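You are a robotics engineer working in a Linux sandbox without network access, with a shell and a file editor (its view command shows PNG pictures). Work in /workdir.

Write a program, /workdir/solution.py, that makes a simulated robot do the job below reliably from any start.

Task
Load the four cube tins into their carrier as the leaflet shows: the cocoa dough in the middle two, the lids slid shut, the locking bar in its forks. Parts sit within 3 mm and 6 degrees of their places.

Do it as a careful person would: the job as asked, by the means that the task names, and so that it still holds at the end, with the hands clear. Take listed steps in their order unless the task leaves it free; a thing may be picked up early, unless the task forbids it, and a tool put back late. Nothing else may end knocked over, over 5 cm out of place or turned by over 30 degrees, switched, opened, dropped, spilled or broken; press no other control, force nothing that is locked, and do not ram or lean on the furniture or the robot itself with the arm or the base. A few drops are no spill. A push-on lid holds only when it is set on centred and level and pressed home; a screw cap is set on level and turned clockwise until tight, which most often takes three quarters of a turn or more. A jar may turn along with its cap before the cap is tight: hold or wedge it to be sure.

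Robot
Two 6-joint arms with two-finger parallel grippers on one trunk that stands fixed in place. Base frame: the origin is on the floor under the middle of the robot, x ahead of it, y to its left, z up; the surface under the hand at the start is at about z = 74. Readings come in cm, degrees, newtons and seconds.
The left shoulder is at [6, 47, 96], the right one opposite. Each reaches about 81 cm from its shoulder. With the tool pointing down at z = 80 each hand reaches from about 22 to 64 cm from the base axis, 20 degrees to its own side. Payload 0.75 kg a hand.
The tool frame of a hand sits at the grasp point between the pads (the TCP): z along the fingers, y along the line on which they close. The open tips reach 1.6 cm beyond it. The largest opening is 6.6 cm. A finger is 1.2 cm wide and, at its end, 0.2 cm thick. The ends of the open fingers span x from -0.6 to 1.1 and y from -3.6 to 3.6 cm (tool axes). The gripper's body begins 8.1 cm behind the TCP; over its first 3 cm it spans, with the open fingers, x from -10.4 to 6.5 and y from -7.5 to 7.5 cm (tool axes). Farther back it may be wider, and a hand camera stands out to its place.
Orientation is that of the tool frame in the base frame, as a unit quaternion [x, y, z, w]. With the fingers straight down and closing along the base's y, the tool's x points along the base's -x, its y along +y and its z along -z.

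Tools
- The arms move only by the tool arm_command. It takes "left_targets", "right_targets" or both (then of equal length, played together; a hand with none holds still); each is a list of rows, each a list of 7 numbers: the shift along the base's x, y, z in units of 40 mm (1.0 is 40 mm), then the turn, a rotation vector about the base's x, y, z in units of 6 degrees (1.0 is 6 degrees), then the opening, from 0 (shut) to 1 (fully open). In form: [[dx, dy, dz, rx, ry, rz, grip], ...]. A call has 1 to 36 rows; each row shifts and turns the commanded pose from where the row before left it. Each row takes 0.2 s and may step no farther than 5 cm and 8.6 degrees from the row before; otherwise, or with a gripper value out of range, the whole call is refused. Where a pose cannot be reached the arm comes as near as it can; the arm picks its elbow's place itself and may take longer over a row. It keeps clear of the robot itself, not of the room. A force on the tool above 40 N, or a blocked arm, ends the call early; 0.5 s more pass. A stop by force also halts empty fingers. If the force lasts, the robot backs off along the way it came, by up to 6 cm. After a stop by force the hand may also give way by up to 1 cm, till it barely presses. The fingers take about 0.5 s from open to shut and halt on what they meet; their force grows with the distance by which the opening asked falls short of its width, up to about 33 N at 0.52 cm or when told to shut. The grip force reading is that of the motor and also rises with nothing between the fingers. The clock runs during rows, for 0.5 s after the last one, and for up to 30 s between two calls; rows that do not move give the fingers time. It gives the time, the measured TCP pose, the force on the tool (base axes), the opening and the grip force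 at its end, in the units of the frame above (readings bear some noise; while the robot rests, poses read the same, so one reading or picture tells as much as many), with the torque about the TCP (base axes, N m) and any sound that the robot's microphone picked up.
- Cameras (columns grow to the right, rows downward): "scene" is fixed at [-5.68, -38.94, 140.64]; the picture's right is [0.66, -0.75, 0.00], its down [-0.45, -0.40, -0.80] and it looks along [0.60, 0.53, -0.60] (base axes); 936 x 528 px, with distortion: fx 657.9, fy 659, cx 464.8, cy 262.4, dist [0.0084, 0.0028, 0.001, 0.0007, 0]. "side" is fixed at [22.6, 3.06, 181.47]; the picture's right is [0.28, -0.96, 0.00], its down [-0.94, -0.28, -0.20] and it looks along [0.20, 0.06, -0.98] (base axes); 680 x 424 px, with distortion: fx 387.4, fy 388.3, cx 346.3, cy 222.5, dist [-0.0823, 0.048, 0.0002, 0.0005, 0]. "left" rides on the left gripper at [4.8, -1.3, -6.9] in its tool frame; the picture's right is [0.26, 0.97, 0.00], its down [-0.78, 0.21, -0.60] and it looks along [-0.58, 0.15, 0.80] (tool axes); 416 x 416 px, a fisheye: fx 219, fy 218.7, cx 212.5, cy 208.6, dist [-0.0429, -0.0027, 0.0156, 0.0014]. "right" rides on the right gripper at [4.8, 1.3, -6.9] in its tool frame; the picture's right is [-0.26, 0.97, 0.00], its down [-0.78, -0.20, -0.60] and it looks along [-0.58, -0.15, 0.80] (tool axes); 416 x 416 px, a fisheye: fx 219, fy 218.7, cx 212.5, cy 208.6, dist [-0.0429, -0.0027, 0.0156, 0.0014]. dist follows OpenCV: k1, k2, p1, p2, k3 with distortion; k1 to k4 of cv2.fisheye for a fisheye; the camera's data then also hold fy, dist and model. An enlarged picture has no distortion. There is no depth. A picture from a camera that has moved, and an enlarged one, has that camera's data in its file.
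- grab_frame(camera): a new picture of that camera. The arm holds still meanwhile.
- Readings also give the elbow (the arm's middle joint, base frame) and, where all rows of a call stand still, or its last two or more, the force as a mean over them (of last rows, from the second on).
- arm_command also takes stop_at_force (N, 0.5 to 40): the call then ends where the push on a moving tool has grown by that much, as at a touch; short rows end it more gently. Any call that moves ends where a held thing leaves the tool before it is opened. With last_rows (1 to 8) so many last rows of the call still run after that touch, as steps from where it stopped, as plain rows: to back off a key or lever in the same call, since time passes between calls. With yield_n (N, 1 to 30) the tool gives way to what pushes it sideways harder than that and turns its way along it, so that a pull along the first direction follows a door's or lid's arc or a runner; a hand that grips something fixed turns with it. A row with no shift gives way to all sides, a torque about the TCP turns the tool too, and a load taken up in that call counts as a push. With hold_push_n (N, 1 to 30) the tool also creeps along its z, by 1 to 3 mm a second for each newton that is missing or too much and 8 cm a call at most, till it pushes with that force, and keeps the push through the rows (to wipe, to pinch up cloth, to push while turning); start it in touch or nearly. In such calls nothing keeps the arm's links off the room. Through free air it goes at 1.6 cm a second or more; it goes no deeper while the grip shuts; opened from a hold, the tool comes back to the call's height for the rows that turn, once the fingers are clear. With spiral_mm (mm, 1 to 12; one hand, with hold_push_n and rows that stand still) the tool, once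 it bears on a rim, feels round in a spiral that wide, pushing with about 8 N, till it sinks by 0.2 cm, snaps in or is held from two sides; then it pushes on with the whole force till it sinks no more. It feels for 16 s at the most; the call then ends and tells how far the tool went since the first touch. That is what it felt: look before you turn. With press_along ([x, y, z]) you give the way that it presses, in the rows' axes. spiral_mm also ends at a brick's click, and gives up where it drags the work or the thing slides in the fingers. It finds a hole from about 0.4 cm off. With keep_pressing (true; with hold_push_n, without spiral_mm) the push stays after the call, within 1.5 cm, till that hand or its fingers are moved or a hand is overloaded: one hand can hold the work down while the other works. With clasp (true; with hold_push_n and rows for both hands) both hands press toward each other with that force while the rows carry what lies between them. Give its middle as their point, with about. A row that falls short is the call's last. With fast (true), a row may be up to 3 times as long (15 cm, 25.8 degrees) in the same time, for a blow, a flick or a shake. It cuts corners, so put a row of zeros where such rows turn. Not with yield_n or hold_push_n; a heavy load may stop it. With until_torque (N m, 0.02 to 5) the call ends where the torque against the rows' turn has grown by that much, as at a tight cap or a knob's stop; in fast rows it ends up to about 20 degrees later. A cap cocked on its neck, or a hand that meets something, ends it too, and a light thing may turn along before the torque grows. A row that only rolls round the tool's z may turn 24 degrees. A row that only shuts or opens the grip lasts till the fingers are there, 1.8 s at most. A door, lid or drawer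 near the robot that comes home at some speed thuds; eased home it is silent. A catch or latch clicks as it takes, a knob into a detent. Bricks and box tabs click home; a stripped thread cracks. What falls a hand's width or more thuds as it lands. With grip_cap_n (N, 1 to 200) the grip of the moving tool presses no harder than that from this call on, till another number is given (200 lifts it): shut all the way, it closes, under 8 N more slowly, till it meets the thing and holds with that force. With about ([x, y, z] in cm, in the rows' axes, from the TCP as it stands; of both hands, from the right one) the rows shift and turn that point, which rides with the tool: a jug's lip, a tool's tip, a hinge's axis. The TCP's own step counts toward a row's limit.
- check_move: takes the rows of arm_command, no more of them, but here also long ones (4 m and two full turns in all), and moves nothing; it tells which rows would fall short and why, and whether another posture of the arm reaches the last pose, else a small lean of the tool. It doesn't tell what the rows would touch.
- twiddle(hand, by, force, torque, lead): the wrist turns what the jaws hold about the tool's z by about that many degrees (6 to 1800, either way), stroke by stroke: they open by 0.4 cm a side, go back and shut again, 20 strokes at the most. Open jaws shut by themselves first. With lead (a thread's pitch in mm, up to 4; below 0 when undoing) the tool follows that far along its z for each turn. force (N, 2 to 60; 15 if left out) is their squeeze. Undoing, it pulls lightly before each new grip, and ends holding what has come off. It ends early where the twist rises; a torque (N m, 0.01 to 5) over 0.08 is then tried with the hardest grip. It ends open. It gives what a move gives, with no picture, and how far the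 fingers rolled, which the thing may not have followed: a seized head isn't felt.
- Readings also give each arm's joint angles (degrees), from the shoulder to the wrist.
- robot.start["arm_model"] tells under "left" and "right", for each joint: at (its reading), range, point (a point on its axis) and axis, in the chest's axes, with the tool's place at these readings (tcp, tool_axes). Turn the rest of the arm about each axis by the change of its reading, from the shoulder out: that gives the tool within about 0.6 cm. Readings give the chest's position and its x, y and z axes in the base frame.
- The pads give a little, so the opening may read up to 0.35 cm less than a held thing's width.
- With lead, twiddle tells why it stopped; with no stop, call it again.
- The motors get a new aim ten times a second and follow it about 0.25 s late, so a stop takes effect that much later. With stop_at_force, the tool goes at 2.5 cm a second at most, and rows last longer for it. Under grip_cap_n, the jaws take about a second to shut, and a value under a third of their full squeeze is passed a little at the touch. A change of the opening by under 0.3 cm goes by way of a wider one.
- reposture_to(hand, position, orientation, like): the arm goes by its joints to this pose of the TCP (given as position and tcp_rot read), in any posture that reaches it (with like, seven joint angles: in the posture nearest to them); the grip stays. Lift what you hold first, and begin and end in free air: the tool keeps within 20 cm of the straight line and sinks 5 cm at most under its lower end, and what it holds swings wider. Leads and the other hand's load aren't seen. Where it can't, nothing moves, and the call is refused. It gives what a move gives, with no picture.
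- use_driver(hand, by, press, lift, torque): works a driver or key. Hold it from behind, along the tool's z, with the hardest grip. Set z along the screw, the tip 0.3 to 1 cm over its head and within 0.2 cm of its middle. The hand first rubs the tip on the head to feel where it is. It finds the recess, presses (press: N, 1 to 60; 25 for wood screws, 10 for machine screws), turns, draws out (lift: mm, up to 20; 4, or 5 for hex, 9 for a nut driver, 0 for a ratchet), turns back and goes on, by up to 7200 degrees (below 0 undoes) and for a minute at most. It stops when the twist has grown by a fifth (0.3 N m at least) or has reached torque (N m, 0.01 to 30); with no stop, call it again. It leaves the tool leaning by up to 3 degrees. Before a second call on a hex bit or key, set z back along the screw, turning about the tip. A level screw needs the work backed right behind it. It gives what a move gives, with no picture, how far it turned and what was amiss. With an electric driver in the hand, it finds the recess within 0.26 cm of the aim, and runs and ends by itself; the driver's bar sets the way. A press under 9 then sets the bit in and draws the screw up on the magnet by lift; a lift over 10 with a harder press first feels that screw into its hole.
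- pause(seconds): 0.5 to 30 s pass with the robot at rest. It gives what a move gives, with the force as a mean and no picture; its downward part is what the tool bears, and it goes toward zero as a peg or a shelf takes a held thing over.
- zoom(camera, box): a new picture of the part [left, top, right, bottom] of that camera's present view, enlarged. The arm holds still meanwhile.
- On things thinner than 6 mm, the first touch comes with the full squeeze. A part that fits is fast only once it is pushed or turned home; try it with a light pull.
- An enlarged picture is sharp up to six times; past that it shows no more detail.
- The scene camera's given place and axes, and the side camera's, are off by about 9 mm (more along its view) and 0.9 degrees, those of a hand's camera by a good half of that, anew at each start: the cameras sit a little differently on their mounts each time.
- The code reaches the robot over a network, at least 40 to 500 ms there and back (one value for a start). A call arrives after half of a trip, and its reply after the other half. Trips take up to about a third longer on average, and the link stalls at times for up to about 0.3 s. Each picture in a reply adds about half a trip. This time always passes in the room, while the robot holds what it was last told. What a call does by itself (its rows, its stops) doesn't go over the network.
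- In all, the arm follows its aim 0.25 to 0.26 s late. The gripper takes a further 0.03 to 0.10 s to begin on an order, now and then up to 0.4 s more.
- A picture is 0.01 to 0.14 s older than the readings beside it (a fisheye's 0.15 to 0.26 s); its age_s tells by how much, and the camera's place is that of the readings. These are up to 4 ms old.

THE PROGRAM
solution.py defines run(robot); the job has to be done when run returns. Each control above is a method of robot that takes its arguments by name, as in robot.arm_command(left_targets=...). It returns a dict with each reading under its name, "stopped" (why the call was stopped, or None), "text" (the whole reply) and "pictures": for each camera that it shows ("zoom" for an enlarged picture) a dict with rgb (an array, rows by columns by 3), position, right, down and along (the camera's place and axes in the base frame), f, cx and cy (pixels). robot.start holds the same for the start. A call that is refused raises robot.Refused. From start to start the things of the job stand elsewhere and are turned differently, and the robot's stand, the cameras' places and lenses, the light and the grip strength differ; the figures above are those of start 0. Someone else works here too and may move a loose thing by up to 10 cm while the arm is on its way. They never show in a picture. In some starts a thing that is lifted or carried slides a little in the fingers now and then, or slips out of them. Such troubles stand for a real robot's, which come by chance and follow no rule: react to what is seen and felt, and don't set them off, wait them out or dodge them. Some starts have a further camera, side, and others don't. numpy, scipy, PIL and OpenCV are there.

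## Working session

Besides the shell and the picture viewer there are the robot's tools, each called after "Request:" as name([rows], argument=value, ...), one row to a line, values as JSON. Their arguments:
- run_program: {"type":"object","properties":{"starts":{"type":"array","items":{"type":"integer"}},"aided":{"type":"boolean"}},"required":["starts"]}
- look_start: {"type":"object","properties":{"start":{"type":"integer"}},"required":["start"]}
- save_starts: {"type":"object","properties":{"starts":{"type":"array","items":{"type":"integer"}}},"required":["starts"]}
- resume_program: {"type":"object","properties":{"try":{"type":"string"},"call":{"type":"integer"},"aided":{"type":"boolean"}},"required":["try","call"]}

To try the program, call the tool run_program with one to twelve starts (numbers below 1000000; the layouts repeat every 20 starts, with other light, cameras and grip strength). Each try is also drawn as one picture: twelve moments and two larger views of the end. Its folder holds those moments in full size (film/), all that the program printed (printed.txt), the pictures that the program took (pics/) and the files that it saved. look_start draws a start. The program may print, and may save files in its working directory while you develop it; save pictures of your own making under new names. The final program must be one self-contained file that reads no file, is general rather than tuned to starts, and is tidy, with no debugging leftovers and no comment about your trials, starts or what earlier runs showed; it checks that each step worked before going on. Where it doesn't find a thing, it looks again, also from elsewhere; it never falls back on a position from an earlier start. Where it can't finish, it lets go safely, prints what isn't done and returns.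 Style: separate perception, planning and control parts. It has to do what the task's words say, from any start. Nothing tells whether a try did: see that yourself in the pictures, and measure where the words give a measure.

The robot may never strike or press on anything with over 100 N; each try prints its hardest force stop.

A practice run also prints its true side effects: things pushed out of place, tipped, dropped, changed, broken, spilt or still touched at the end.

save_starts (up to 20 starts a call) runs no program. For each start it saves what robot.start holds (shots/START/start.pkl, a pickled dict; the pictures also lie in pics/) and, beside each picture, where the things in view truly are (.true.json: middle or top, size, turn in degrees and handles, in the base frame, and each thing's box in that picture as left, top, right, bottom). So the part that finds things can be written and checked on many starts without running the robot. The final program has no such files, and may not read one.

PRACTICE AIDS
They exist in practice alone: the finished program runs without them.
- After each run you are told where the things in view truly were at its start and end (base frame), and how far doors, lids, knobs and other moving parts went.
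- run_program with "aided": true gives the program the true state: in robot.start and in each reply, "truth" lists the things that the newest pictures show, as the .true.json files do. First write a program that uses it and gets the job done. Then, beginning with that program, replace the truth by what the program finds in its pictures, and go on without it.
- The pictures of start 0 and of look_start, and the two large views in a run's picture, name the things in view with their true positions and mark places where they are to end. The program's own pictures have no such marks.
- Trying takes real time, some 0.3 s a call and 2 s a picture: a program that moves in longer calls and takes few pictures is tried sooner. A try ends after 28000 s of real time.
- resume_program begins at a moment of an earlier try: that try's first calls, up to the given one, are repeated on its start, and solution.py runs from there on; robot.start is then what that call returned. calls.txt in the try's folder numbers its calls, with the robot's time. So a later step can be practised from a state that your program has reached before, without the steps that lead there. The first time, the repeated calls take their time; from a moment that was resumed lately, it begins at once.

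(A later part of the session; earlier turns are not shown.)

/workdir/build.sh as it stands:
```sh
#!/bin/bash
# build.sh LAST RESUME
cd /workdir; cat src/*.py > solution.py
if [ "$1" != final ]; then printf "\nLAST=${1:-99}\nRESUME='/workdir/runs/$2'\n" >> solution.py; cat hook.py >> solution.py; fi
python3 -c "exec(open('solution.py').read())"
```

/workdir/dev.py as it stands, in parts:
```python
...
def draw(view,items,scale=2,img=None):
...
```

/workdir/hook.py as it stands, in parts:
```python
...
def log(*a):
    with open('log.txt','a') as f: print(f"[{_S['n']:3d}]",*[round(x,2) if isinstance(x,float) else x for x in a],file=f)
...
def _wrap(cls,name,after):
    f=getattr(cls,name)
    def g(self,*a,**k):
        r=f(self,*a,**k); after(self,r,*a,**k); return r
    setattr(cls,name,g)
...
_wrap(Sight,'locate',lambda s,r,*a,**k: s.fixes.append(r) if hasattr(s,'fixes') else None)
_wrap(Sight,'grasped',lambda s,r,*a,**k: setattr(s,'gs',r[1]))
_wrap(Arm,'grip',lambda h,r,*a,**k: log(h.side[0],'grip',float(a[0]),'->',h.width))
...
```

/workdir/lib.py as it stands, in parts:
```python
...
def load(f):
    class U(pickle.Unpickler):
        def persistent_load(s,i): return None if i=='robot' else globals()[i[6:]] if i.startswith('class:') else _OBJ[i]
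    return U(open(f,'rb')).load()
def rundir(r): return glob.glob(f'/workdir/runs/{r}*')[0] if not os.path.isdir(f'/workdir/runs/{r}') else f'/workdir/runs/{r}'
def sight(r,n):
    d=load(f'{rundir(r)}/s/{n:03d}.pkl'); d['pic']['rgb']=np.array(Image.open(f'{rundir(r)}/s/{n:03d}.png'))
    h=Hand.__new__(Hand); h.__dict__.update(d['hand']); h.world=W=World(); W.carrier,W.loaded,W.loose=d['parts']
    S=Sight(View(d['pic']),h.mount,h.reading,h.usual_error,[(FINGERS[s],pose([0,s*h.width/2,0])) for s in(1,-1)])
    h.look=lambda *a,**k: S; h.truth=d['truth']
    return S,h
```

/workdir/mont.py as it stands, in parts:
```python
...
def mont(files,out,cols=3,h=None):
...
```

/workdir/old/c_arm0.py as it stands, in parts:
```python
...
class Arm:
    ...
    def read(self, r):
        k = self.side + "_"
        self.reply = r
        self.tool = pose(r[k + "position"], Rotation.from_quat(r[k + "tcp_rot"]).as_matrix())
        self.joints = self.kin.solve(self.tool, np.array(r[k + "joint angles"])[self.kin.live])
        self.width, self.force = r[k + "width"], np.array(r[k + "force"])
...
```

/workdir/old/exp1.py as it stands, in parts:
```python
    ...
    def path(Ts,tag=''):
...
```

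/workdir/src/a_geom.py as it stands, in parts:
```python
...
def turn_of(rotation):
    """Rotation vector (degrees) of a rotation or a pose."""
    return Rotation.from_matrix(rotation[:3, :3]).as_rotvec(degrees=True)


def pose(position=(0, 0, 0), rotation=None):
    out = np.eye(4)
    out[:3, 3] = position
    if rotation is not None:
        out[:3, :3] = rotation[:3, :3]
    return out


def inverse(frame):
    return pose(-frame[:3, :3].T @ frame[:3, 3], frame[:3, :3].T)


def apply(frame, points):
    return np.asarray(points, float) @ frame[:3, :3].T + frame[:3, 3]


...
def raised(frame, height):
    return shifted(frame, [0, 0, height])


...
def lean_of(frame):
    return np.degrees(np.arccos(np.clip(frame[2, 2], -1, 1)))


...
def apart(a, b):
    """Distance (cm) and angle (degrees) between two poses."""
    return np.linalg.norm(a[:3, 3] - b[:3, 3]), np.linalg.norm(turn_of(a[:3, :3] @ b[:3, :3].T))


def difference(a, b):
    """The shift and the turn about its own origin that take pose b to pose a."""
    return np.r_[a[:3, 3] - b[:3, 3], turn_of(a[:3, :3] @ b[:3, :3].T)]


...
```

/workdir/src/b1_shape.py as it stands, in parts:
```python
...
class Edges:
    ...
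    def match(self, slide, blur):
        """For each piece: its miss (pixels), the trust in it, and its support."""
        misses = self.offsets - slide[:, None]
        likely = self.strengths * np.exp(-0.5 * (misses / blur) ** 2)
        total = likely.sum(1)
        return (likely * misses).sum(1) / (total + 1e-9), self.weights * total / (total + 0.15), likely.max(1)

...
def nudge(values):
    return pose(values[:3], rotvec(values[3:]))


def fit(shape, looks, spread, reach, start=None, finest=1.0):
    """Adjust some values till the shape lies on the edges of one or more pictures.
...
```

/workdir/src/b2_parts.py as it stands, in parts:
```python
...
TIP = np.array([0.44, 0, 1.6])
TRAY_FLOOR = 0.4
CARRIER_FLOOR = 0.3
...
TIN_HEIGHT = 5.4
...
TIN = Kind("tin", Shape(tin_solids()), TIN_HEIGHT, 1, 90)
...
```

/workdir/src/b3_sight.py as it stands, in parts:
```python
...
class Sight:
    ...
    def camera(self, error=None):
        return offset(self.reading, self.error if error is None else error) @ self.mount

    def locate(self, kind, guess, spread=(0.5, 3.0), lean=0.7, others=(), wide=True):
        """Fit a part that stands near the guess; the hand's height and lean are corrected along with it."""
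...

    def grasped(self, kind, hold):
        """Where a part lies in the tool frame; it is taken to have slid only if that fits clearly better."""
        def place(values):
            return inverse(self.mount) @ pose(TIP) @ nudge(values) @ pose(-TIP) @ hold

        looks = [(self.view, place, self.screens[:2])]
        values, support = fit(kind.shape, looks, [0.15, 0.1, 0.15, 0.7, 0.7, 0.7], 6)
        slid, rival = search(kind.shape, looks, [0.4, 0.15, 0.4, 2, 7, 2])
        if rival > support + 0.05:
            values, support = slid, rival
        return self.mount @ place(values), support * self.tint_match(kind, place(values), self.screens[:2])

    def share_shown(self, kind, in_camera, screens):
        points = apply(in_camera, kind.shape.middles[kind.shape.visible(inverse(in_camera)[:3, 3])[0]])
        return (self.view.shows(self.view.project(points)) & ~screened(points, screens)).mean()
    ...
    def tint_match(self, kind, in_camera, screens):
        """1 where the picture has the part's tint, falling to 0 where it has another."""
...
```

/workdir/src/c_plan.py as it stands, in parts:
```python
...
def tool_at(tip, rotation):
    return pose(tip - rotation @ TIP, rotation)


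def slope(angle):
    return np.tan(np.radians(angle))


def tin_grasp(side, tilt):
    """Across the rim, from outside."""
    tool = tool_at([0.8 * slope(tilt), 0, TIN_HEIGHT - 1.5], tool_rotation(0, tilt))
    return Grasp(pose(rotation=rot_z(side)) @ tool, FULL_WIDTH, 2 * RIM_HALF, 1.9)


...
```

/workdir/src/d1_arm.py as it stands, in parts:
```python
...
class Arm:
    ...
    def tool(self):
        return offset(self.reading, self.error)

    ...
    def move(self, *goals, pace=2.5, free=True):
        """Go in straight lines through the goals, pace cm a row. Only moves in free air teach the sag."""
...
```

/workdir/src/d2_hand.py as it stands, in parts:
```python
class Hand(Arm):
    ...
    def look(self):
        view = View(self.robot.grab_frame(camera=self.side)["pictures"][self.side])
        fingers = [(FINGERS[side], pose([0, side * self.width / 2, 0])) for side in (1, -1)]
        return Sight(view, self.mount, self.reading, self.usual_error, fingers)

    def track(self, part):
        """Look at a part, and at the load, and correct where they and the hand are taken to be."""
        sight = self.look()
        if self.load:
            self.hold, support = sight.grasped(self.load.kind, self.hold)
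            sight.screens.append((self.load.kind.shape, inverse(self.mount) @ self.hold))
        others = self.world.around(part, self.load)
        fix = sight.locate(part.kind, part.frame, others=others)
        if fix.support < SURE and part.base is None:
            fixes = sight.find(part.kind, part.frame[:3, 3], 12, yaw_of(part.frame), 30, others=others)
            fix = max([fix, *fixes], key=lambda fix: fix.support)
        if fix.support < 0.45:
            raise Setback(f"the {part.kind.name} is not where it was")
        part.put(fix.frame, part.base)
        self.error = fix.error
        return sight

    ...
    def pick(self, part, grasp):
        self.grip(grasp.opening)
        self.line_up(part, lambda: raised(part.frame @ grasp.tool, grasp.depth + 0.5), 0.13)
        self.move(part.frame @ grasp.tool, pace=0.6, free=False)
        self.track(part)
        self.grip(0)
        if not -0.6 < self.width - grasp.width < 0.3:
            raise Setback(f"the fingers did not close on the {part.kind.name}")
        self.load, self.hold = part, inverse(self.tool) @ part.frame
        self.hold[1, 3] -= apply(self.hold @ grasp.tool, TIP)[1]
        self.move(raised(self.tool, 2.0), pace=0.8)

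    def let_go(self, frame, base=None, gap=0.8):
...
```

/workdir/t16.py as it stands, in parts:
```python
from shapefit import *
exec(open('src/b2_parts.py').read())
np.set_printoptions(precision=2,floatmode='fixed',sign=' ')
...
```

View /workdir/pics/a.png

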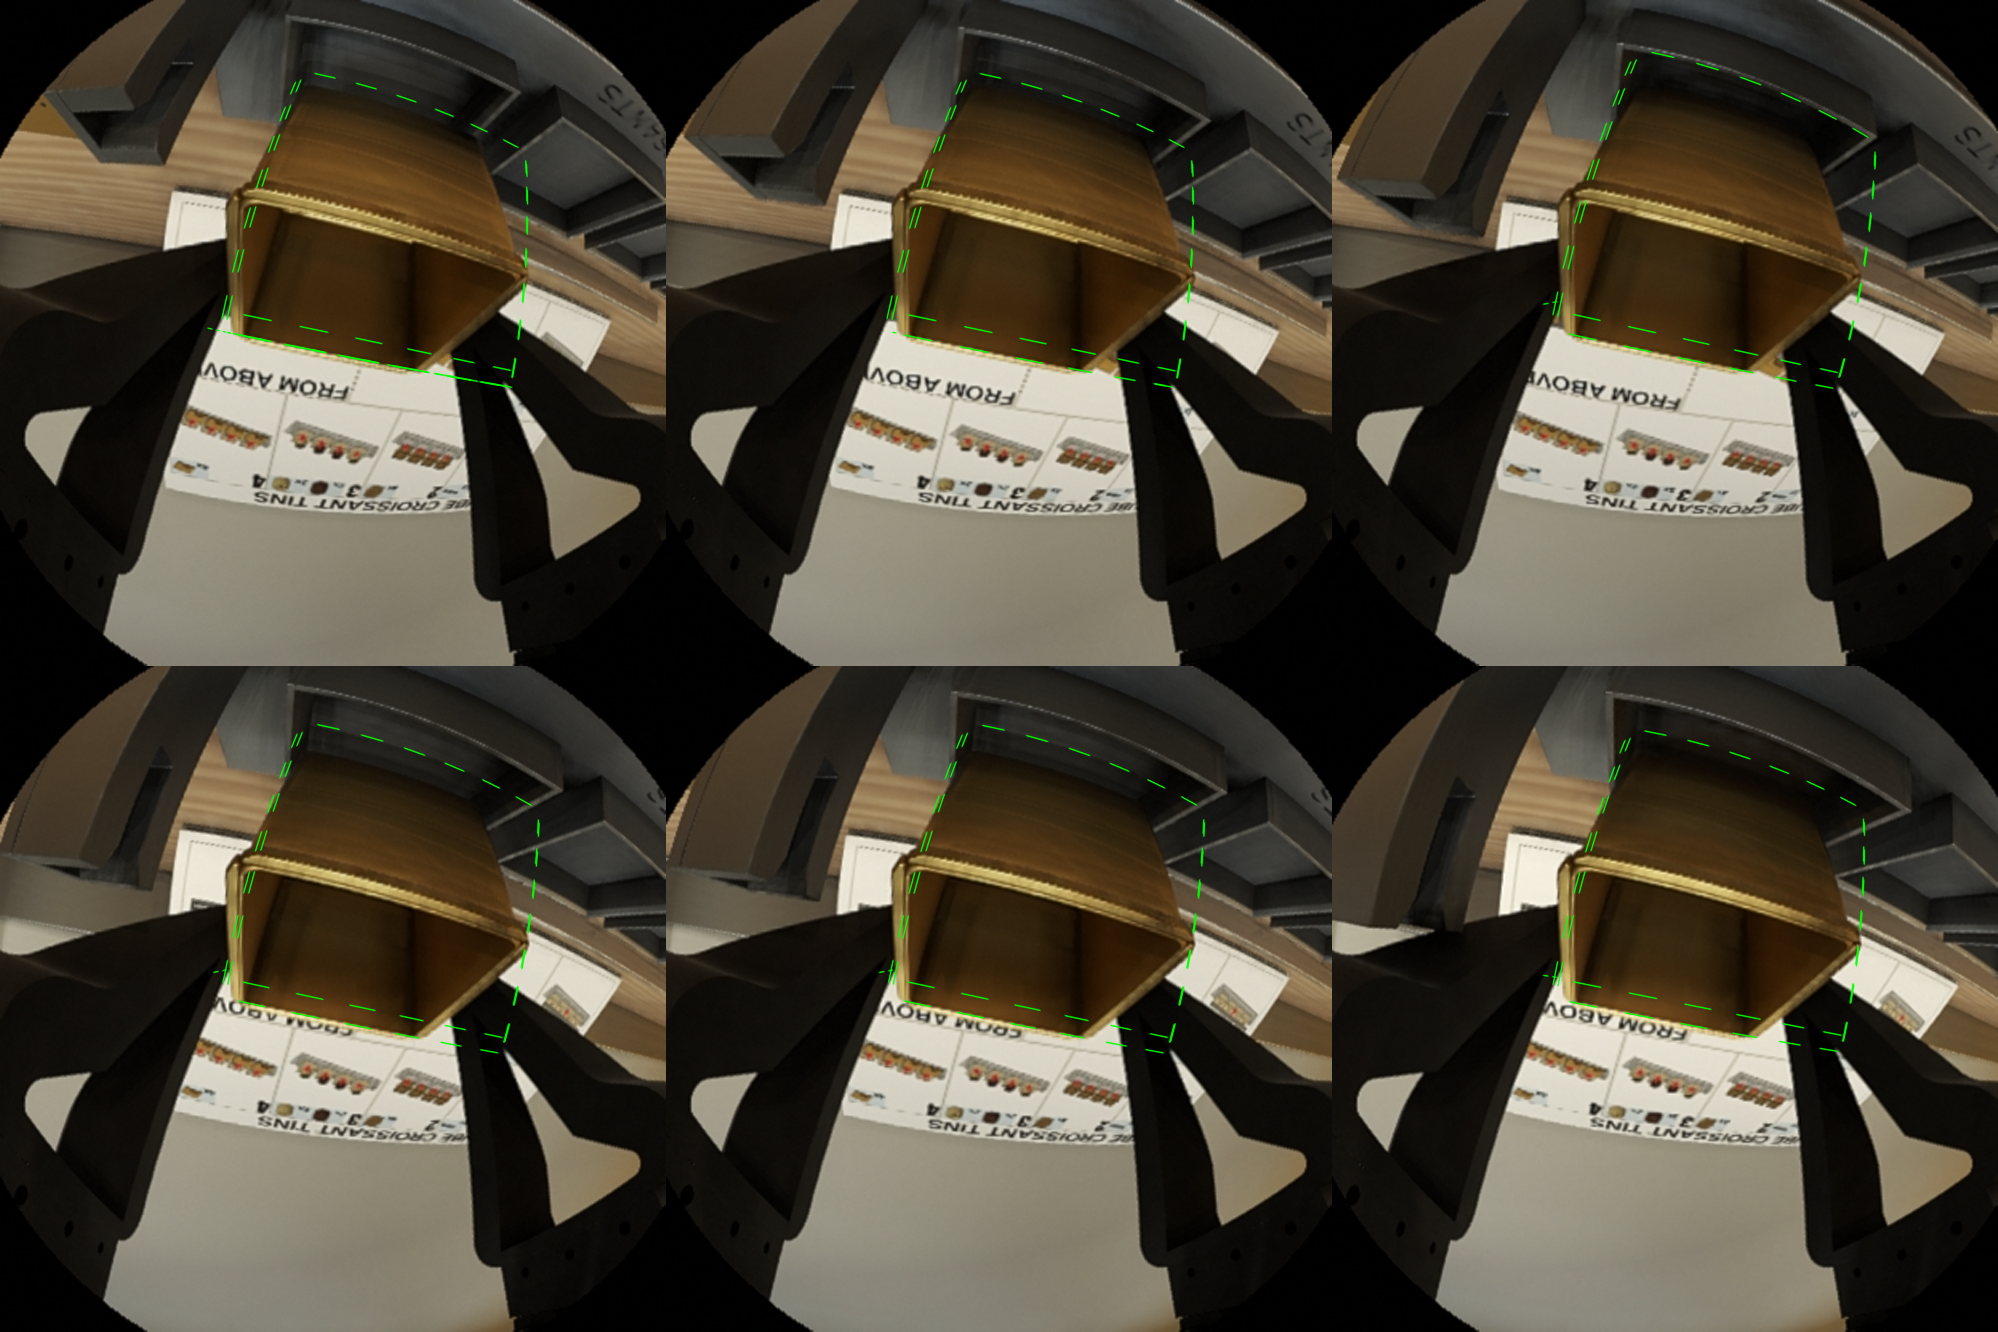

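View /workdir/start0/pics/000_scene.png

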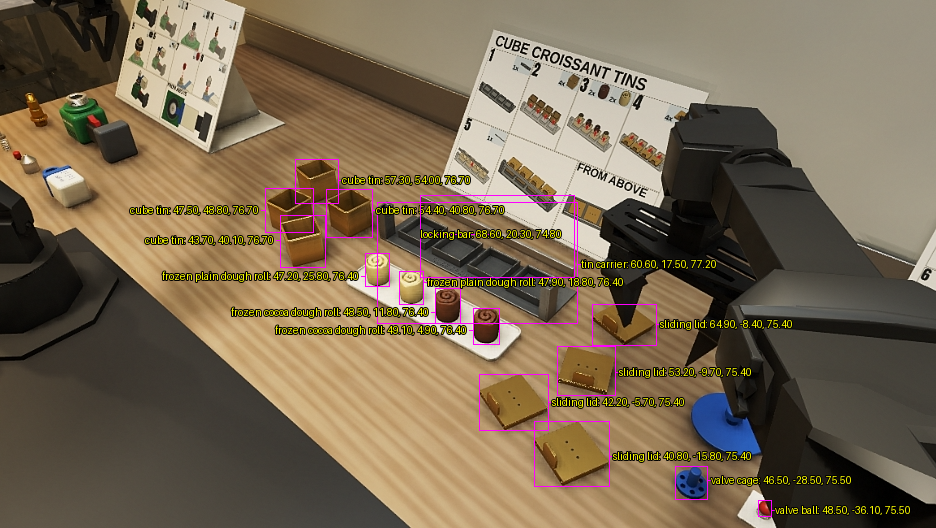

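```bash
cd /workdir && ./lg 011 | head -30; cat > t21.py <<'E'
from lib import *
ims=[]
S,h=sight('012',25); tin=min((p for p in h.world.loose if p.kind is TIN),key=lambda p:apart(p.frame,h.tool)[0])
f=S.locate(TIN,tin.frame); ims.append(draw(S.view,[(TIN.shape,inverse(S.camera(f.error))@f.frame)],1.6))
print('tilt',lean_of(h.tool))
for r,n in(('012',29),('011',int(sorted(glob.glob('runs/011*/s/*.png'))[-1][-7:-4]))):
    S,h=sight(r,n); res=[]
    for a in range(-40,41,5):
        h0=pose(TIP)@nudge(np.array([0,0,0,0,a,0.]))@pose(-TIP)@h.hold
        hold,sup=S.grasped(TIN,h0); res.append((sup,a,hold))
    sup,a,hold=max(res,key=lambda r:r[0]); print(r,n,sup,a,'tip in tin',apply(inverse(hold),TIP),'was',apply(inverse(h.hold),TIP),difference(hold,h.hold)[3:], 'lean', turn_of(h.tool@hold))
    ims.append(draw(S.view,[(TIN.shape,inverse(h.mount)@hold)],1.6))
mont(ims,'pics/a.png',3)
E
python3 t21.py; cat runs/012_start0/calls.txt | sed -n 24,32p | cut -c1-400
```

```text
[0] == step 0 survey () t 0 real 0
[16] == step 1 load_tin (0,) t 27.3 real 37
[17] l grip 6.6 -> 6.62
[19] l tin [43.72 39.57 -24.11] sup 0.74 sh 1.00 de [-0.19 1.06 -0.35] tip [-1.91 -0.27 12.49]
[22] l tin [37.75 39.47 -24.27] sup 0.68 sh 0.38 de [-0.04 -0.02 -0.39] tip [6.19 2.61 6.97]
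[25] l tin [37.38 39.76 -24.72] sup 0.69 sh 0.99 de [-0.50 0.72 0.22] tip [1.29 -0.03 5.88]
[27] l tin [37.38 39.70 -25.07] sup 0.69 sh 1.00 de [-0.49 0.72 0.06] tip [0.92 -0.11 6.28]
[29] l tin [37.37 39.70 -26.03] sup 0.65 sh 1.00 de [-0.54 0.87 -0.49] tip [0.93 0.06 3.91]
[30] l grip 0.0 -> 5.65
[33] l carrier [60.76 16.89 2.24] sup 0.69 sh 0.24 de [-0.42 0.88 0.71] load [-16.82 8.69 7.31 1.16 1.72 -35.02] 0.71
[36] l carrier [61.23 16.86 1.97] sup 0.66 sh 0.24 de [-0.17 -0.07 0.64] load [-14.31 0.01 8.22 1.30 1.53 -40.98] 0.70
[39] l carrier [61.15 17.04 2.45] sup 0.64 sh 0.29 de [-0.42 0.25 0.62] load [0.62 -12.91 2.21 -11.62 0.79 -2.02] 0.67
[41] l carrier [60.82 17.07 1.66] sup 0.66 sh 0.25 de [-0.41 0.38 0.79] load [0.56 -13.01 2.33 -21.35 6.20 -1.59] 0.70
[43] l carrier [60.58 17.04 1.01] sup 0.72 sh 0.24 de [-0.39 -0.12 0.43] load [0.44 -13.35 2.95 -29.38 10.10 -0.07] 0.75
[45] l carrier [60.56 17.03 1.05] sup 0.68 sh 0.22 de [-0.38 -0.05 0.43] load [0.21 -13.44 2.72 -33.87 14.44 1.65] 0.71
[47] l carrier [60.57 17.03 0.97] sup 0.66 sh 0.22 de [-0.38 0.02 0.41] load [0.19 -13.44 2.72 -33.97 14.67 1.58] 0.72
[49] l carrier [60.53 17.02 1.12] sup 0.64 sh 0.24 de [-0.38 -0.23 0.49] load [-0.24 -13.45 2.84 -36.52 16.83 3.56] 0.73
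[49] Traceback (most recent call last):
 File "solution.py", line 1333, in run
 step(*args)
 ~~~~^^^^^^^
 File "solution.py", line 1190, in load_tin
 hand.line_up(carrier, lambda: raised(seated(), POCKET_TOP - CARRIER_FLOOR + 0.6), 0.1)
 ~~~~~~~~~~~~^^^^^^^^^^^^^^^^^^^^^^^^^^^^^^^^^^^^^^^^^^^^^^^^^^^^^^^^^^^^^^^^^^^^^^^^^^
 File "solution.py", line 1126, in line_up
 raise Setback(f"the {self.side} hand does not line up with the {part.kind.name}")
<run_path>.Setback: the left hand does not line up with the carrier

tilt 129.14304441479865
012 29 0.7424302865645469 -20 tip in tin [ 0.56 -0.00  4.02] was [ 1.12  0.00  3.88] [  0.14 -25.06  -1.29] lean [  1.87 -24.31   4.00]
011 49 0.7331440513873244 -15 tip in tin [ 1.00 -0.06  3.83] was [ 0.95 -0.08  3.83] [-0.12  1.59  0.23] lean [-36.45  16.53   4.57]
24 57.1 s arm_command
25 57.2 s grab_frame
26 58.6 s arm_command
27 60.0 s arm_command
28 67.3 s arm_command
29 67.4 s grab_frame
30 69.5 s arm_command
31 69.6 s grab_frame
32 71.7 s arm_command
```

View /workdir/pics/a.png

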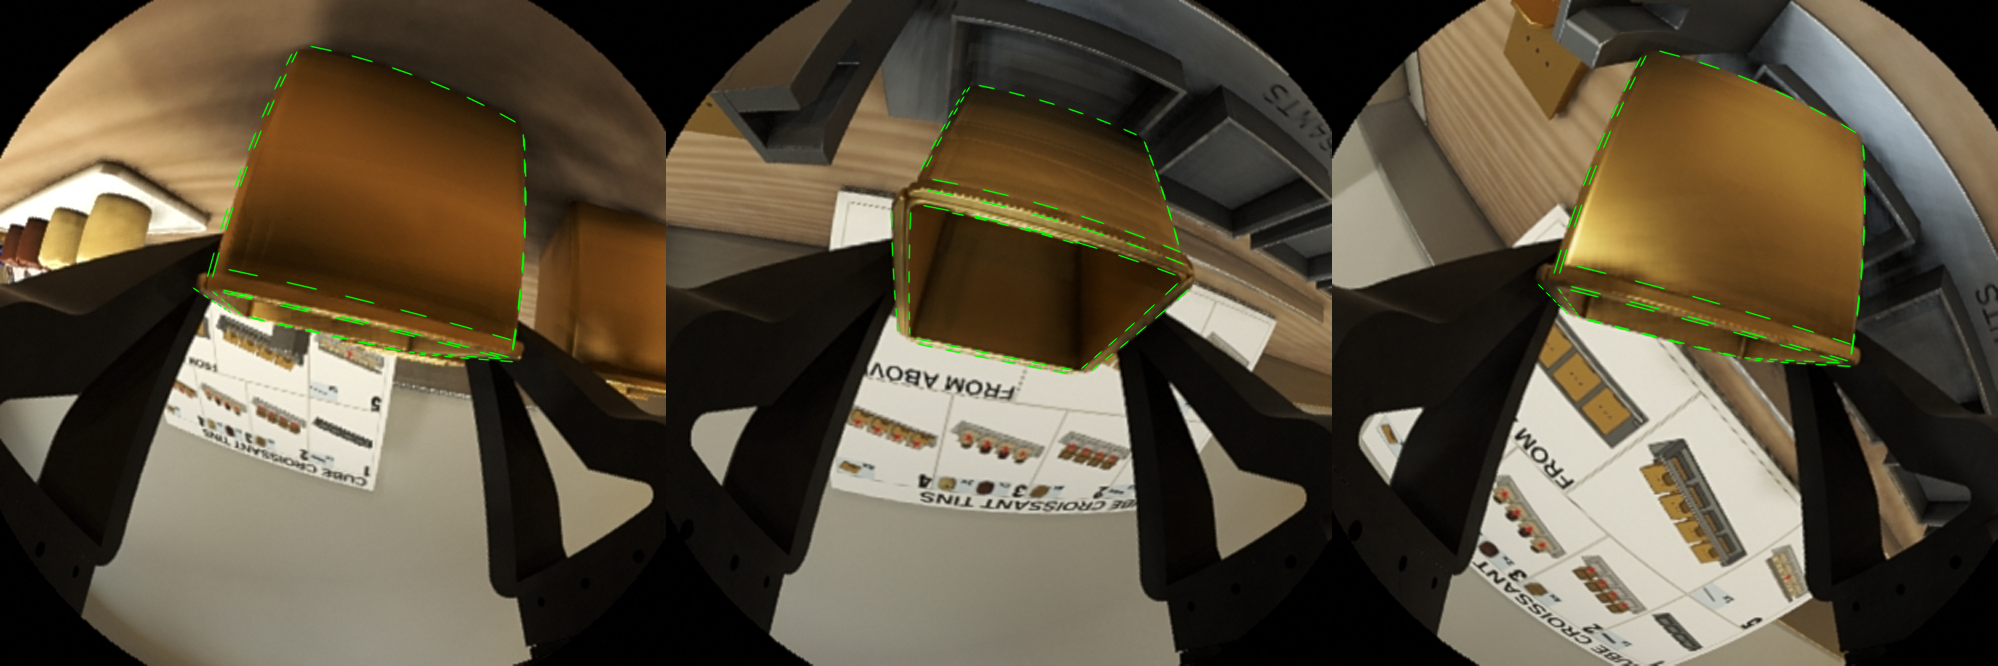

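```bash
cd /workdir && cat > ed.py <<'E'
import re,sys
def sub(f,old,new,count=1):
    p=f'/workdir/src/{f}.py' if not f.endswith('.py') else '/workdir/'+f; s=open(p).read()
    assert s.count(old)>=1,(f,old[:60]); assert count!=1 or s.count(old)==1,('many',f,old[:60])
    open(p,'w').write(s.replace(old,new))
def fn(f,name,new):
    """replace a def (or class) by name with new text ('' deletes)"""
    p=f'/workdir/src/{f}.py' if not f.endswith('.py') else '/workdir/'+f; L=open(p).read().split('\n')
    idx=[i for i,l in enumerate(L) if re.match(r'\s*(def|class) '+name+r'\b',l)]; assert len(idx)==1,(name,idx)
    i=idx[0]; ind=len(L[i])-len(L[i].lstrip()); j=i+1
    while j<len(L) and (not L[j].strip() or len(L[j])-len(L[j].lstrip())>ind): j+=1
    k=j
    while not L[k-1].strip(): k-=1
    new=new.strip('\n')
    open(p,'w').write('\n'.join(L[:i]+(new.split('\n')+L[k:] if new else L[j:])))
E
python3 - <<'E'
from ed import *
sub('c_plan','tool_at([0.8 * slope(tilt), 0, TIN_HEIGHT - 1.5]','tool_at([0.15, 0, TIN_HEIGHT - 1.5]')
fn('b3_sight','grasped','''
    def grasped(self, kind, hold):
        """Where a part lies in the tool frame; it is taken to have slid only if that fits clearly better."""
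        def place(values):
            return inverse(self.mount) @ pose(PINCH) @ nudge(values) @ pose(-PINCH) @ hold

        looks = [(self.view, place, self.screens[:2])]
        values, support = fit(kind.shape, looks, [0.15, 0.1, 0.15, 0.7, 1.0, 0.7], 6)
        slid, rival = max((fit(kind.shape, looks, [0.5, 0.15, 0.5, 2, 25, 2], 14, [0, 0, 0.2, 0, swing, 0])
                           for swing in range(-30, 31, 10)), key=lambda result: result[1])
        if rival > support + 0.06:
            values, support = slid, rival
        return self.mount @ place(values), support * self.tint_match(kind, place(values), self.screens[:2])
''')
sub('b2_parts','TRAY_FLOOR = 0.4','PINCH = np.array([0.2, 0, 0.9])\nTRAY_FLOOR = 0.4')
sub('d2_hand','''        self.move(raised(self.tool, 2.0), pace=0.8)
''','''        self.check_load()
        self.move(raised(self.tool, 2.0), pace=0.8)
        self.check_load()
''')
sub('d2_hand','''        sight = self.look()
        if self.load:
            self.hold, support = sight.grasped(self.load.kind, self.hold)
            sight.screens.append((self.load.kind.shape, inverse(self.mount) @ self.hold))
''','''        sight = self.check_load()
''')
sub('d2_hand','''    def track(self''','''    def check_load(self):
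        sight = self.look()
        if self.load:
            self.hold, support = sight.grasped(self.load.kind, self.hold)
            sight.screens.append((self.load.kind.shape, inverse(self.mount) @ self.hold))
        return sight

    def track(self''')
sub('hook.py',"""_wrap(Sight,'grasped',lambda s,r,*a,**k: setattr(s,'gs',r[1]))""","""def _gr(s,r,kind,hold,*a,**k):
    s.gs=r[1]; d=apply(inverse(r[0]),TIP)-apply(inverse(hold),TIP); t=difference(r[0],hold)[3:]
    if np.linalg.norm(d)>.12 or np.linalg.norm(t)>1.5 or r[1]<.5: log('  HOLD',kind.name,'dtip',d,'turn',t,'%.2f'%r[1])
_wrap(Sight,'grasped',_gr)""")
E
./build.sh 9
```

```text
(no output)
```

Request:
run_program(starts=[0], aided=true)

```text
start 0: the program ran to its end; ended at 317 s after 222 calls; force stops 0; side effects: cube tin3 is still touched; picture: runs/013_start0/film.png
truly, at the start (base frame, cm): tin carrier middle [60.6, 17.5, 77.2], turned -86.0 degrees; cube tin middle [43.7, 40.1, 76.7], turned -114.0 degrees; frozen plain dough roll middle [47.2, 25.8, 76.4], turned -85.0 degrees; sliding lid middle [42.2, -5.7, 75.4], turned -110.0 degrees; cube tin middle [47.5, 48.8, 76.7], turned -84.0 degrees; frozen cocoa dough roll middle [48.5, 11.8, 76.4], turned -15.0 degrees; sliding lid middle [40.8, -15.8, 75.4], turned -113.0 degrees; cube tin middle [54.4, 40.8, 76.7], turned -92.0 degrees; frozen cocoa dough roll middle [49.1, 4.9, 76.4], turned 55.0 degrees; sliding lid middle [64.9, -8.4, 75.4], turned -103.0 degrees; cube tin middle [57.3, 54.0, 76.7], turned -98.0 degrees; frozen plain dough roll middle [47.9, 18.8, 76.4], turned 125.0 degrees; sliding lid middle [53.2, -9.7, 75.4], turned -67.0 degrees; locking bar middle [68.6, 20.3, 74.8], turned -88.0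 degrees; valve cage middle [46.5, -28.5, 75.5], turned -90.0 degrees; valve ball middle [48.5, -36.1, 75.5], turned -90.0 degrees
truly, at the end (base frame, cm): tin carrier middle [60.7, 17.4, 77.2], turned -86.0 degrees; cube tin middle [62.0, 6.2, 77.1], turned -86.0 degrees; frozen plain dough roll middle [62.3, 5.9, 76.7], turned -127.0 degrees; sliding lid middle [42.2, -5.7, 75.4], turned -110.0 degrees; cube tin middle [60.9, 21.3, 77.1], turned -86.0 degrees; frozen cocoa dough roll middle [61.7, 13.7, 76.7], turned -36.0 degrees; sliding lid middle [40.8, -15.8, 75.4], turned -113.0 degrees; cube tin middle [61.5, 13.7, 77.1], turned -86.0 degrees; frozen cocoa dough roll middle [61.2, 21.4, 76.7], turned 35.0 degrees; sliding lid middle [64.9, -8.4, 75.4], turned -103.0 degrees; cube tin middle [60.5, 28.8, 80.7], turned -86.0 degrees; frozen plain dough roll middle [61.0, 29.0, 80.3], turned 103.0 degrees; sliding lid middle [53.2, -9.7, 75.4], turned -67.0 degrees; locking bar middle [68.6, 20.3, 74.8], turned -88.0 degrees; dough tray middle [48.2, 15.3, 74.4], turned -85.0 degrees; leaflet middle [84.4, 17.6, 87.3], turned -90.0 degrees
Traceback (most recent call last):
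  File "solution.py", line 1369, in run
    step(*args)
    ~~~~^^^^^^^
  File "solution.py", line 1243, in load_roll
    hand.track(tin)
    ~~~~~~~~~~^^^^^
  File "solution.py", line 1343, in g
    r=f(self,*a,**k); after(self,r,*a,**k); return r
  File "solution.py", line 1124, in track
    raise Setback(f"the {part.kind.name} is not where it was")
<run_path>.Setback: the tin is not where it was
```

```bash
cd /workdir && ./lg
```

```text
[0] == step 0 survey () t 0 real 0
[16] == step 1 load_tin (0,) t 27.2 real 37
[17] l grip 6.6 -> 6.62
[19] l tin [43.73 39.90 -24.19] sup 0.75 sh 1.00 de [-0.11 0.16 -0.83] tip [-0.40 -0.12 8.32]
[21] l tin [43.72 39.89 -24.44] sup 0.76 sh 1.00 de [-0.16 0.20 -0.94] tip [0.19 -0.01 6.69]
[23] l tin [43.72 39.90 -24.29] sup 0.75 sh 1.00 de [-0.16 0.15 -1.08] tip [0.17 0.05 6.29]
[25] l tin [43.72 39.82 -24.44] sup 0.66 sh 1.00 de [-0.18 0.04 -1.23] tip [0.16 0.13 3.98]
[26] l grip 0.0 -> 5.68
[31] l carrier [60.79 17.63 3.52] sup 0.69 sh 0.44 de [-0.27 -0.25 0.78] load [-0.39 -10.92 3.12 1.46 2.72 -0.53] 0.66
[33] l carrier [60.82 17.59 3.47] sup 0.68 sh 0.40 de [-0.36 -0.34 0.76] load [0.46 -11.30 2.54 -0.13 0.44 0.30] 0.68
[35] l carrier [60.82 17.56 3.46] sup 0.68 sh 0.39 de [-0.35 -0.16 0.76] load [0.62 -11.39 2.75 -0.18 -0.02 0.20] 0.68
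[37] l carrier [60.85 17.58 3.44] sup 0.68 sh 0.39 de [-0.38 -0.34 0.84] load [0.46 -11.36 2.42 0.18 -0.46 0.11] 0.68
[39] l carrier [60.95 17.53 3.64] sup 0.70 sh 0.39 de [-0.34 -0.39 0.75] load [0.64 -11.45 1.45 -0.37 -0.81 -0.05] 0.69
[40] l grip 6.48 -> 6.47
[42] l tin [62.31 6.25 3.17] sup 0.71 sh 0.88 de [-0.32 0.11 0.29] tip [0.51 -0.42 9.33]
[42] == step 2 load_tin (1,) t 79.8 real 78
[43] l grip 6.6 -> 6.47
[45] l tin [54.41 40.78 -2.58] sup 0.73 sh 1.00 de [-0.06 0.09 -0.71] tip [-0.29 0.40 9.65]
[47] l tin [54.35 40.80 -2.87] sup 0.76 sh 1.00 de [-0.25 0.37 -0.51] tip [0.15 -0.20 6.67]
[49] l tin [54.35 40.75 -3.05] sup 0.73 sh 1.00 de [-0.23 0.31 -0.43] tip [0.18 -0.00 6.40]
[51] l tin [54.40 40.74 -2.66] sup 0.72 sh 1.00 de [-0.29 0.23 -0.61] tip [-0.22 0.26 3.53]
[52] l grip 0.0 -> 5.55
[57] l carrier [60.80 17.58 3.62] sup 0.70 sh 0.55 de [-0.31 -0.17 0.04] load [0.31 -3.74 4.14 0.46 1.50 -0.29] 0.74
[59] l carrier [60.83 17.56 3.67] sup 0.72 sh 0.48 de [-0.38 -0.18 -0.10] load [0.59 -3.47 2.70 -0.03 -0.08 0.22] 0.74
[61] l carrier [60.83 17.54 3.68] sup 0.70 sh 0.48 de [-0.45 0.01 -0.33] load [0.49 -3.87 2.50 0.24 -0.45 0.08] 0.76
[63] l carrier [60.85 17.53 3.65] sup 0.71 sh 0.42 de [-0.46 -0.06 -0.51] load [0.53 -3.72 0.41 0.18 -0.28 -0.04] 0.62
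[64] l grip 6.34 -> 6.35
[66] l tin [61.61 13.89 3.61] sup 0.70 sh 0.92 de [-0.30 0.24 -0.21] tip [0.15 -0.08 7.65]
[66] == step 3 load_tin (2,) t 111.7 real 104
[67] l grip 6.6 -> 6.35
[69] l tin [47.52 48.67 4.89] sup 0.74 sh 1.00 de [-0.12 0.14 -0.65] tip [-0.24 -0.08 10.11]
[71] l tin [47.50 48.68 4.72] sup 0.72 sh 1.00 de [-0.21 -0.06 -0.86] tip [0.03 -0.20 6.64]
[73] l tin [47.53 48.69 4.56] sup 0.73 sh 1.00 de [-0.24 0.08 -0.76] tip [0.23 -0.10 6.29]
[75] l tin [47.49 48.69 4.81] sup 0.71 sh 1.00 de [-0.31 0.04 -0.66] tip [0.07 0.08 3.93]
[76] l grip 0.0 -> 5.59
[81] l carrier [60.69 17.55 3.77] sup 0.78 sh 0.41 de [-0.41 -0.23 0.08] load [0.39 3.92 4.03 0.01 1.03 -0.19] 0.75
[83] l carrier [60.73 17.61 3.64] sup 0.75 sh 0.38 de [-0.41 -0.04 -0.11] load [0.47 3.79 2.90 0.05 0.03 -0.20] 0.75
[85] l carrier [60.72 17.54 3.68] sup 0.77 sh 0.37 de [-0.43 -0.18 -0.19] load [0.60 3.77 2.47 -0.55 -0.24 0.08] 0.75
[87] l carrier [60.77 17.54 3.53] sup 0.78 sh 0.36 de [-0.40 -0.17 -0.64] load [0.56 3.85 0.31 -0.09 -0.77 -0.21] 0.69
[88] l grip 6.39 -> 6.41
[90] l tin [61.01 21.52 3.23] sup 0.78 sh 0.91 de [-0.35 0.52 -0.21] tip [0.18 -0.12 7.57]
[90] == step 4 load_tin (3,) t 147.3 real 133
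[91] l grip 6.6 -> 6.41
[93] l tin [57.29 53.83 -9.45] sup 0.77 sh 1.00 de [-0.13 0.87 -0.86] tip [-0.09 -0.08 9.75]
[95] l tin [57.28 53.83 -9.52] sup 0.73 sh 1.00 de [-0.24 0.84 -0.94] tip [0.19 -0.09 6.67]
[97] l tin [57.31 53.82 -9.77] sup 0.73 sh 1.00 de [-0.23 0.77 -0.84] tip [0.10 -0.05 6.29]
[99] l tin [57.30 53.81 -9.57] sup 0.75 sh 1.00 de [-0.28 0.78 -0.65] tip [0.04 -0.01 3.70]
[100] l grip 0.0 -> 5.55
[105] l carrier [60.58 17.53 3.57] sup 0.80 sh 0.33 de [-0.39 0.02 0.04] load [0.55 11.52 4.79 0.19 1.07 -0.14] 0.79
[107] l carrier [60.58 17.55 3.53] sup 0.78 sh 0.31 de [-0.40 -0.05 0.01] load [0.44 11.52 2.89 -0.53 -0.09 0.29] 0.76
[109] l carrier [60.61 17.51 3.58] sup 0.78 sh 0.30 de [-0.41 -0.19 -0.07] load [0.54 11.43 2.47 0.20 -0.12 -0.37] 0.77
[111] l carrier [60.61 17.57 3.57] sup 0.79 sh 0.29 de [-0.39 0.04 -0.12] load [0.59 11.40 0.41 0.54 -0.42 -0.05] 0.72
[112] l grip 6.35 -> 6.36
[114] l tin [60.52 28.98 3.54] sup 0.74 sh 1.00 de [-0.51 0.60 -0.36] tip [0.22 -0.15 7.58]
[114] == step 5 load_roll (0,) t 179.1 real 164
[115] l grip 5.2 -> 5.15
[117] l plain roll [47.20 25.85 45.00] sup 0.76 sh 1.00 de [-0.47 -0.12 -0.05] tip [-0.21 0.38 8.05]
[119] l plain roll [47.24 25.84 45.00] sup 0.71 sh 1.00 de [-0.46 -0.19 -0.06] tip [0.04 0.05 5.23]
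[121] l plain roll [47.23 25.84 45.00] sup 0.75 sh 1.00 de [-0.46 -0.18 0.06] tip [0.08 -0.13 4.90]
[123] l plain roll [47.25 25.86 45.00] sup 0.72 sh 1.00 de [-0.41 0.02 0.29] tip [0.08 -0.06 2.94]
[124] l grip 0.0 -> 3.46
[129] l tin [62.13 6.19 3.70] sup 0.76 sh 0.74 de [-0.03 -0.40 0.02] load [-0.04 0.02 7.91 -0.54 -0.05 -0.55] 0.67
[131] l tin [62.15 6.25 3.63] sup 0.71 sh 0.73 de [-0.09 0.05 0.04] load [-0.30 0.29 5.88 1.32 0.80 0.09] 0.65
[133] l tin [62.13 6.22 3.56] sup 0.74 sh 0.74 de [-0.06 -0.23 0.10] load [0.18 -0.16 6.65 -0.47 -0.54 0.16] 0.64
[135] l tin [62.15 6.23 3.34] sup 0.73 sh 0.76 de [-0.04 0.17 0.13] load [-0.04 0.07 5.82 0.22 0.52 0.19] 0.61
[137] l tin [62.16 6.20 3.14] sup 0.67 sh 0.67 de [-0.09 -0.25 -0.11] load [0.09 0.13 3.23 -0.31 -0.18 0.41] 0.53
[139] HOLD plain roll dtip [-0.12 0.01 -0.02] turn [-1.55 -10.67 0.94] 0.56
[139] l tin [62.27 6.15 3.25] sup 0.64 sh 0.66 de [0.00 -0.40 -0.16] load [0.48 -0.34 2.12 -6.59 -9.00 -0.10] 0.56
[140] l grip 4.06 -> 4.07
[142] l tin [62.07 6.22 3.03] sup 0.73 sh 0.85 de [-0.08 -0.11 -0.31] tip [0.27 -0.28 8.64]
[142] == step 6 load_roll (1,) t 214.6 real 201
[143] l grip 5.2 -> 5.24
[145] l cocoa roll [48.40 12.13 25.00] sup 0.79 sh 1.00 de [-0.29 -0.02 0.06] tip [-0.28 -0.12 8.17]
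[147] l cocoa roll [48.38 12.12 25.00] sup 0.75 sh 1.00 de [-0.26 0.07 0.10] tip [-0.02 -0.02 5.40]
[149] l cocoa roll [48.40 12.11 25.00] sup 0.75 sh 1.00 de [-0.26 0.02 0.12] tip [0.08 -0.01 4.95]
[151] l cocoa roll [48.39 12.08 25.00] sup 0.70 sh 1.00 de [-0.21 -0.28 0.27] tip [0.11 0.04 2.97]
[152] l grip 0.0 -> 3.5
[157] l tin [61.46 13.82 3.88] sup 0.84 sh 0.76 de [-0.11 -0.46 -0.13] load [-0.09 -0.06 8.32 -0.50 0.13 -0.39] 0.59
[159] l tin [61.47 13.92 3.75] sup 0.78 sh 0.79 de [-0.08 0.20 -0.04] load [-0.30 -0.10 6.42 0.60 0.54 -0.01] 0.59
[161] l tin [61.50 13.91 3.78] sup 0.78 sh 0.80 de [-0.15 0.34 0.11] load [0.03 0.16 5.90 0.80 -0.30 0.04] 0.60
[163] l tin [61.50 13.89 3.38] sup 0.72 sh 0.71 de [-0.08 0.32 0.39] load [-0.13 0.05 3.03 -0.01 0.59 0.28] 0.62
[165] l tin [61.51 13.88 3.50] sup 0.68 sh 0.75 de [-0.21 -0.13 -0.33] load [0.13 -0.01 1.83 -0.54 -0.66 -0.27] 0.57
[166] l grip 4.1 -> 4.07
[168] l tin [61.53 13.92 3.33] sup 0.82 sh 0.93 de [-0.11 0.27 -0.18] tip [0.29 -0.37 8.70]
[168] == step 7 load_roll (2,) t 247.8 real 234
[169] l grip 5.2 -> 5.18
[171] l cocoa roll [49.12 5.20 25.00] sup 0.79 sh 1.00 de [-0.28 0.03 0.15] tip [-0.14 0.14 7.94]
[173] l cocoa roll [49.04 5.23 25.00] sup 0.77 sh 1.00 de [-0.08 -0.08 0.27] tip [0.14 0.07 5.32]
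[175] l cocoa roll [49.07 5.19 25.00] sup 0.77 sh 1.00 de [-0.27 0.01 0.35] tip [-0.00 0.06 4.72]
[177] l cocoa roll [49.10 5.17 25.00] sup 0.73 sh 1.00 de [-0.19 -0.01 0.36] tip [-0.01 0.09 2.95]
[178] l grip 0.0 -> 3.44
[183] l tin [60.93 21.47 3.82] sup 0.81 sh 0.76 de [-0.22 -0.31 -0.14] load [-0.01 0.05 8.66 -1.21 -0.39 -0.26] 0.62
[185] l tin [60.97 21.47 3.95] sup 0.84 sh 0.75 de [-0.23 -0.54 -0.29] load [-0.32 -0.19 6.54 -0.45 0.60 -0.13] 0.61
[187] l tin [60.95 21.49 3.80] sup 0.81 sh 0.77 de [-0.25 -0.44 -0.35] load [0.09 -0.09 6.04 -0.07 -0.52 -0.13] 0.57
[189] HOLD cocoa roll dtip [-0.17 0.06 0.05] turn [1.69 3.92 -0.43] 0.64
[189] l tin [60.95 21.52 3.30] sup 0.79 sh 0.74 de [-0.34 -0.05 0.20] load [-0.21 0.20 2.98 2.30 4.71 0.73] 0.64
[191] l tin [61.02 21.50 1.04] sup 0.62 sh 0.69 de [-0.26 -0.01 0.34] load [-0.06 0.13 1.74 -0.18 0.35 2.50] 0.55
[192] l grip 4.04 -> 4.03
[194] l tin [60.98 21.50 3.15] sup 0.79 sh 0.92 de [-0.18 0.35 -0.16] tip [0.05 -0.01 8.71]
[194] == step 8 load_roll (3,) t 280.7 real 267
[195] l grip 5.2 -> 5.22
[197] l plain roll [47.75 18.96 25.00] sup 0.63 sh 1.00 de [-0.22 -0.50 0.19] tip [-0.41 0.06 7.99]
[199] l plain roll [47.78 18.92 25.00] sup 0.60 sh 1.00 de [-0.14 -0.73 0.08] tip [0.02 0.07 5.58]
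[201] l plain roll [47.83 18.96 25.00] sup 0.58 sh 1.00 de [-0.08 -0.75 -0.17] tip [-0.15 0.09 4.74]
[203] l plain roll [47.84 18.95 25.00] sup 0.56 sh 1.00 de [-0.12 -0.74 -0.14] tip [0.01 -0.10 4.84]
[205] l plain roll [47.73 19.10 25.00] sup 0.63 sh 1.00 de [-0.22 0.12 0.15] tip [0.12 -0.08 2.93]
[206] l grip 0.0 -> 3.42
[211] HOLD plain roll dtip [-0.16 0.03 0.09] turn [2.44 3.49 0.17] 0.67
[211] l tin [60.47 28.77 4.23] sup 0.81 sh 0.54 de [0.35 0.08 0.05] load [0.13 0.09 8.93 0.12 4.04 -0.41] 0.67
[213] l tin [60.48 29.06 3.93] sup 0.75 sh 0.70 de [-0.25 0.42 -0.31] load [-0.23 -0.35 5.92 -0.51 0.32 -0.46] 0.64
[215] l tin [60.48 29.06 3.66] sup 0.75 sh 0.73 de [-0.26 0.73 -0.18] load [-0.10 -0.15 5.95 0.22 0.73 0.38] 0.65
[217] l tin [60.60 29.01 3.67] sup 0.69 sh 0.69 de [0.03 -0.99 -0.29] load [-0.14 0.16 3.44 -1.37 0.15 0.27] 0.58
[219] HOLD plain roll dtip [0.01 -0.01 -0.02] turn [0.23 0.24 -0.05] 0.49
[219] l tin [60.49 29.00 3.10] sup 0.66 sh 0.77 de [-0.39 -0.09 0.18] load [0.15 0.08 1.47 0.78 0.47 0.48] 0.49
[220] l grip 4.02 -> 3.85
[222] Traceback (most recent call last):
 File "solution.py", line 1369, in run
 step(*args)
 ~~~~^^^^^^^
 File "solution.py", line 1243, in load_roll
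 hand.track(tin)
 ~~~~~~~~~~^^^^^
 File "solution.py", line 1343, in g
 r=f(self,*a,**k); after(self,r,*a,**k); return r
 File "solution.py", line 1124, in
 raise Setback(f"the {part.kind.name} is not where it was")
<run_path>.Setback: the tin is not where it was
```

```bash
cd /workdir && cat > v.py <<'E'
"""v.py run n... : overlays of load and nearest parts as the program would fit them"""
from lib import *
r=sys.argv[1]; ims=[]; SC=float(os.environ.get('SC',1.5)); CROP=eval(os.environ.get('CROP','(0,0,416,300)'))
for n in map(int,sys.argv[2:]):
    S,h=sight(r,n); items=[]; f=f'{rundir(r)}/s/{n:03d}.fit'
    if os.path.exists(f):
        for k,T in load(f): items.append((k.shape,T,(0,255,0) if not items else (0,200,255)))
    elif h.load:
        hold,sup=S.grasped(h.load.kind,h.hold); items.append((h.load.kind.shape,inverse(h.mount)@hold))
    if os.environ.get('RAW'): items=[]
    g=float(os.environ.get('G',.7)); S.view.rgb=(255*(S.view.rgb/255)**g).astype(np.uint8)
    a,b,c,d=(int(x*SC) for x in CROP); im=draw(S.view,items,SC)[b:d,a:c].copy(); cv2.putText(im,str(n),(3,16),0,.55,(255,0,255),2); ims.append(im)
mont(ims,'pics/a.png',int(os.environ.get('C',3)))
E
SC=2 CROP="(110,30,320,240)" C=4 python3 v.py 013 125 135 137 139 179 187 189 191 207 215 219 222; tail -1 runs/013_start0/truth.jsonl | cut -c1-600;  grep '^\[194' runs/013_start0/truth.jsonl | python3 -c "
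import json,sys
for t in json.loads(sys.stdin.read())[1]: print(t['name'],t['centre'],t['foot_top_z'],t.get('size'))"
```

```text
[222, [{"name": "tin carrier", "centre": [60.7, 17.4, 77.2], "size": [34.4, 8.7, 6.4], "yaw": -86.0, "tilt": 0, "foot_top_z": [74.0, 80.4]}, {"name": "cube tin", "centre": [62.0, 6.2, 77.1], "size": [5.9, 5.9, 5.4], "yaw": -86.0, "tilt": 0, "foot_top_z": [74.4, 79.8]}, {"name": "frozen plain dough roll", "centre": [62.3, 5.9, 76.7], "size": [3.7, 3.7, 4.0], "yaw": -127.0, "tilt": 0, "foot_top_z": [74.7, 78.7]}, {"name": "sliding lid", "centre": [42.2, -5.7, 75.4], "size": [6.6, 6.3, 2.7], "yaw": -110.0, "tilt": 0, "foot_top_z": [74.0, 76.7]}, {"name": "cube tin", "centre": [60.9, 21.3, 77.1], 
tin carrier [60.7, 17.4, 77.2] [74.0, 80.4] [34.4, 8.7, 6.4]
cube tin [62.0, 6.2, 77.1] [74.4, 79.8] [5.9, 5.9, 5.4]
frozen plain dough roll [62.3, 5.9, 76.7] [74.7, 78.7] [3.7, 3.7, 4.0]
sliding lid [42.2, -5.7, 75.4] [74.0, 76.7] [6.6, 6.3, 2.7]
cube tin [60.9, 21.3, 77.1] [74.4, 79.8] [5.9, 5.9, 5.4]
frozen cocoa dough roll [61.7, 13.7, 76.7] [74.7, 78.7] [3.7, 3.7, 4.0]
sliding lid [40.8, -15.8, 75.4] [74.0, 76.7] [6.6, 6.3, 2.7]
cube tin [61.5, 13.7, 77.1] [74.4, 79.8] [5.9, 5.9, 5.4]
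frozen cocoa dough roll [61.2, 21.4, 76.7] [74.7, 78.7] [3.7, 3.7, 4.0]
sliding lid [64.9, -8.4, 75.4] [74.0, 76.7] [6.6, 6.3, 2.7]
cube tin [60.5, 28.9, 77.1] [74.4, 79.8] [5.9, 5.9, 5.4]
frozen plain dough roll [47.9, 18.8, 76.4] [74.4, 78.4] [3.7, 3.7, 4.0]
sliding lid [53.2, -9.7, 75.4] [74.0, 76.7] [6.6, 6.3, 2.7]
locking bar [68.6, 20.3, 74.8] [74.0, 75.7] [33.6, 0.6, 1.7]
dough tray [48.2, 15.3, 74.4] [74.0, 74.8] [29.0, 7.8, 0.8]
leaflet [84.4, 17.6, 87.3] [74.0, 100.5] [42.0, 19.3, 26.5]
```

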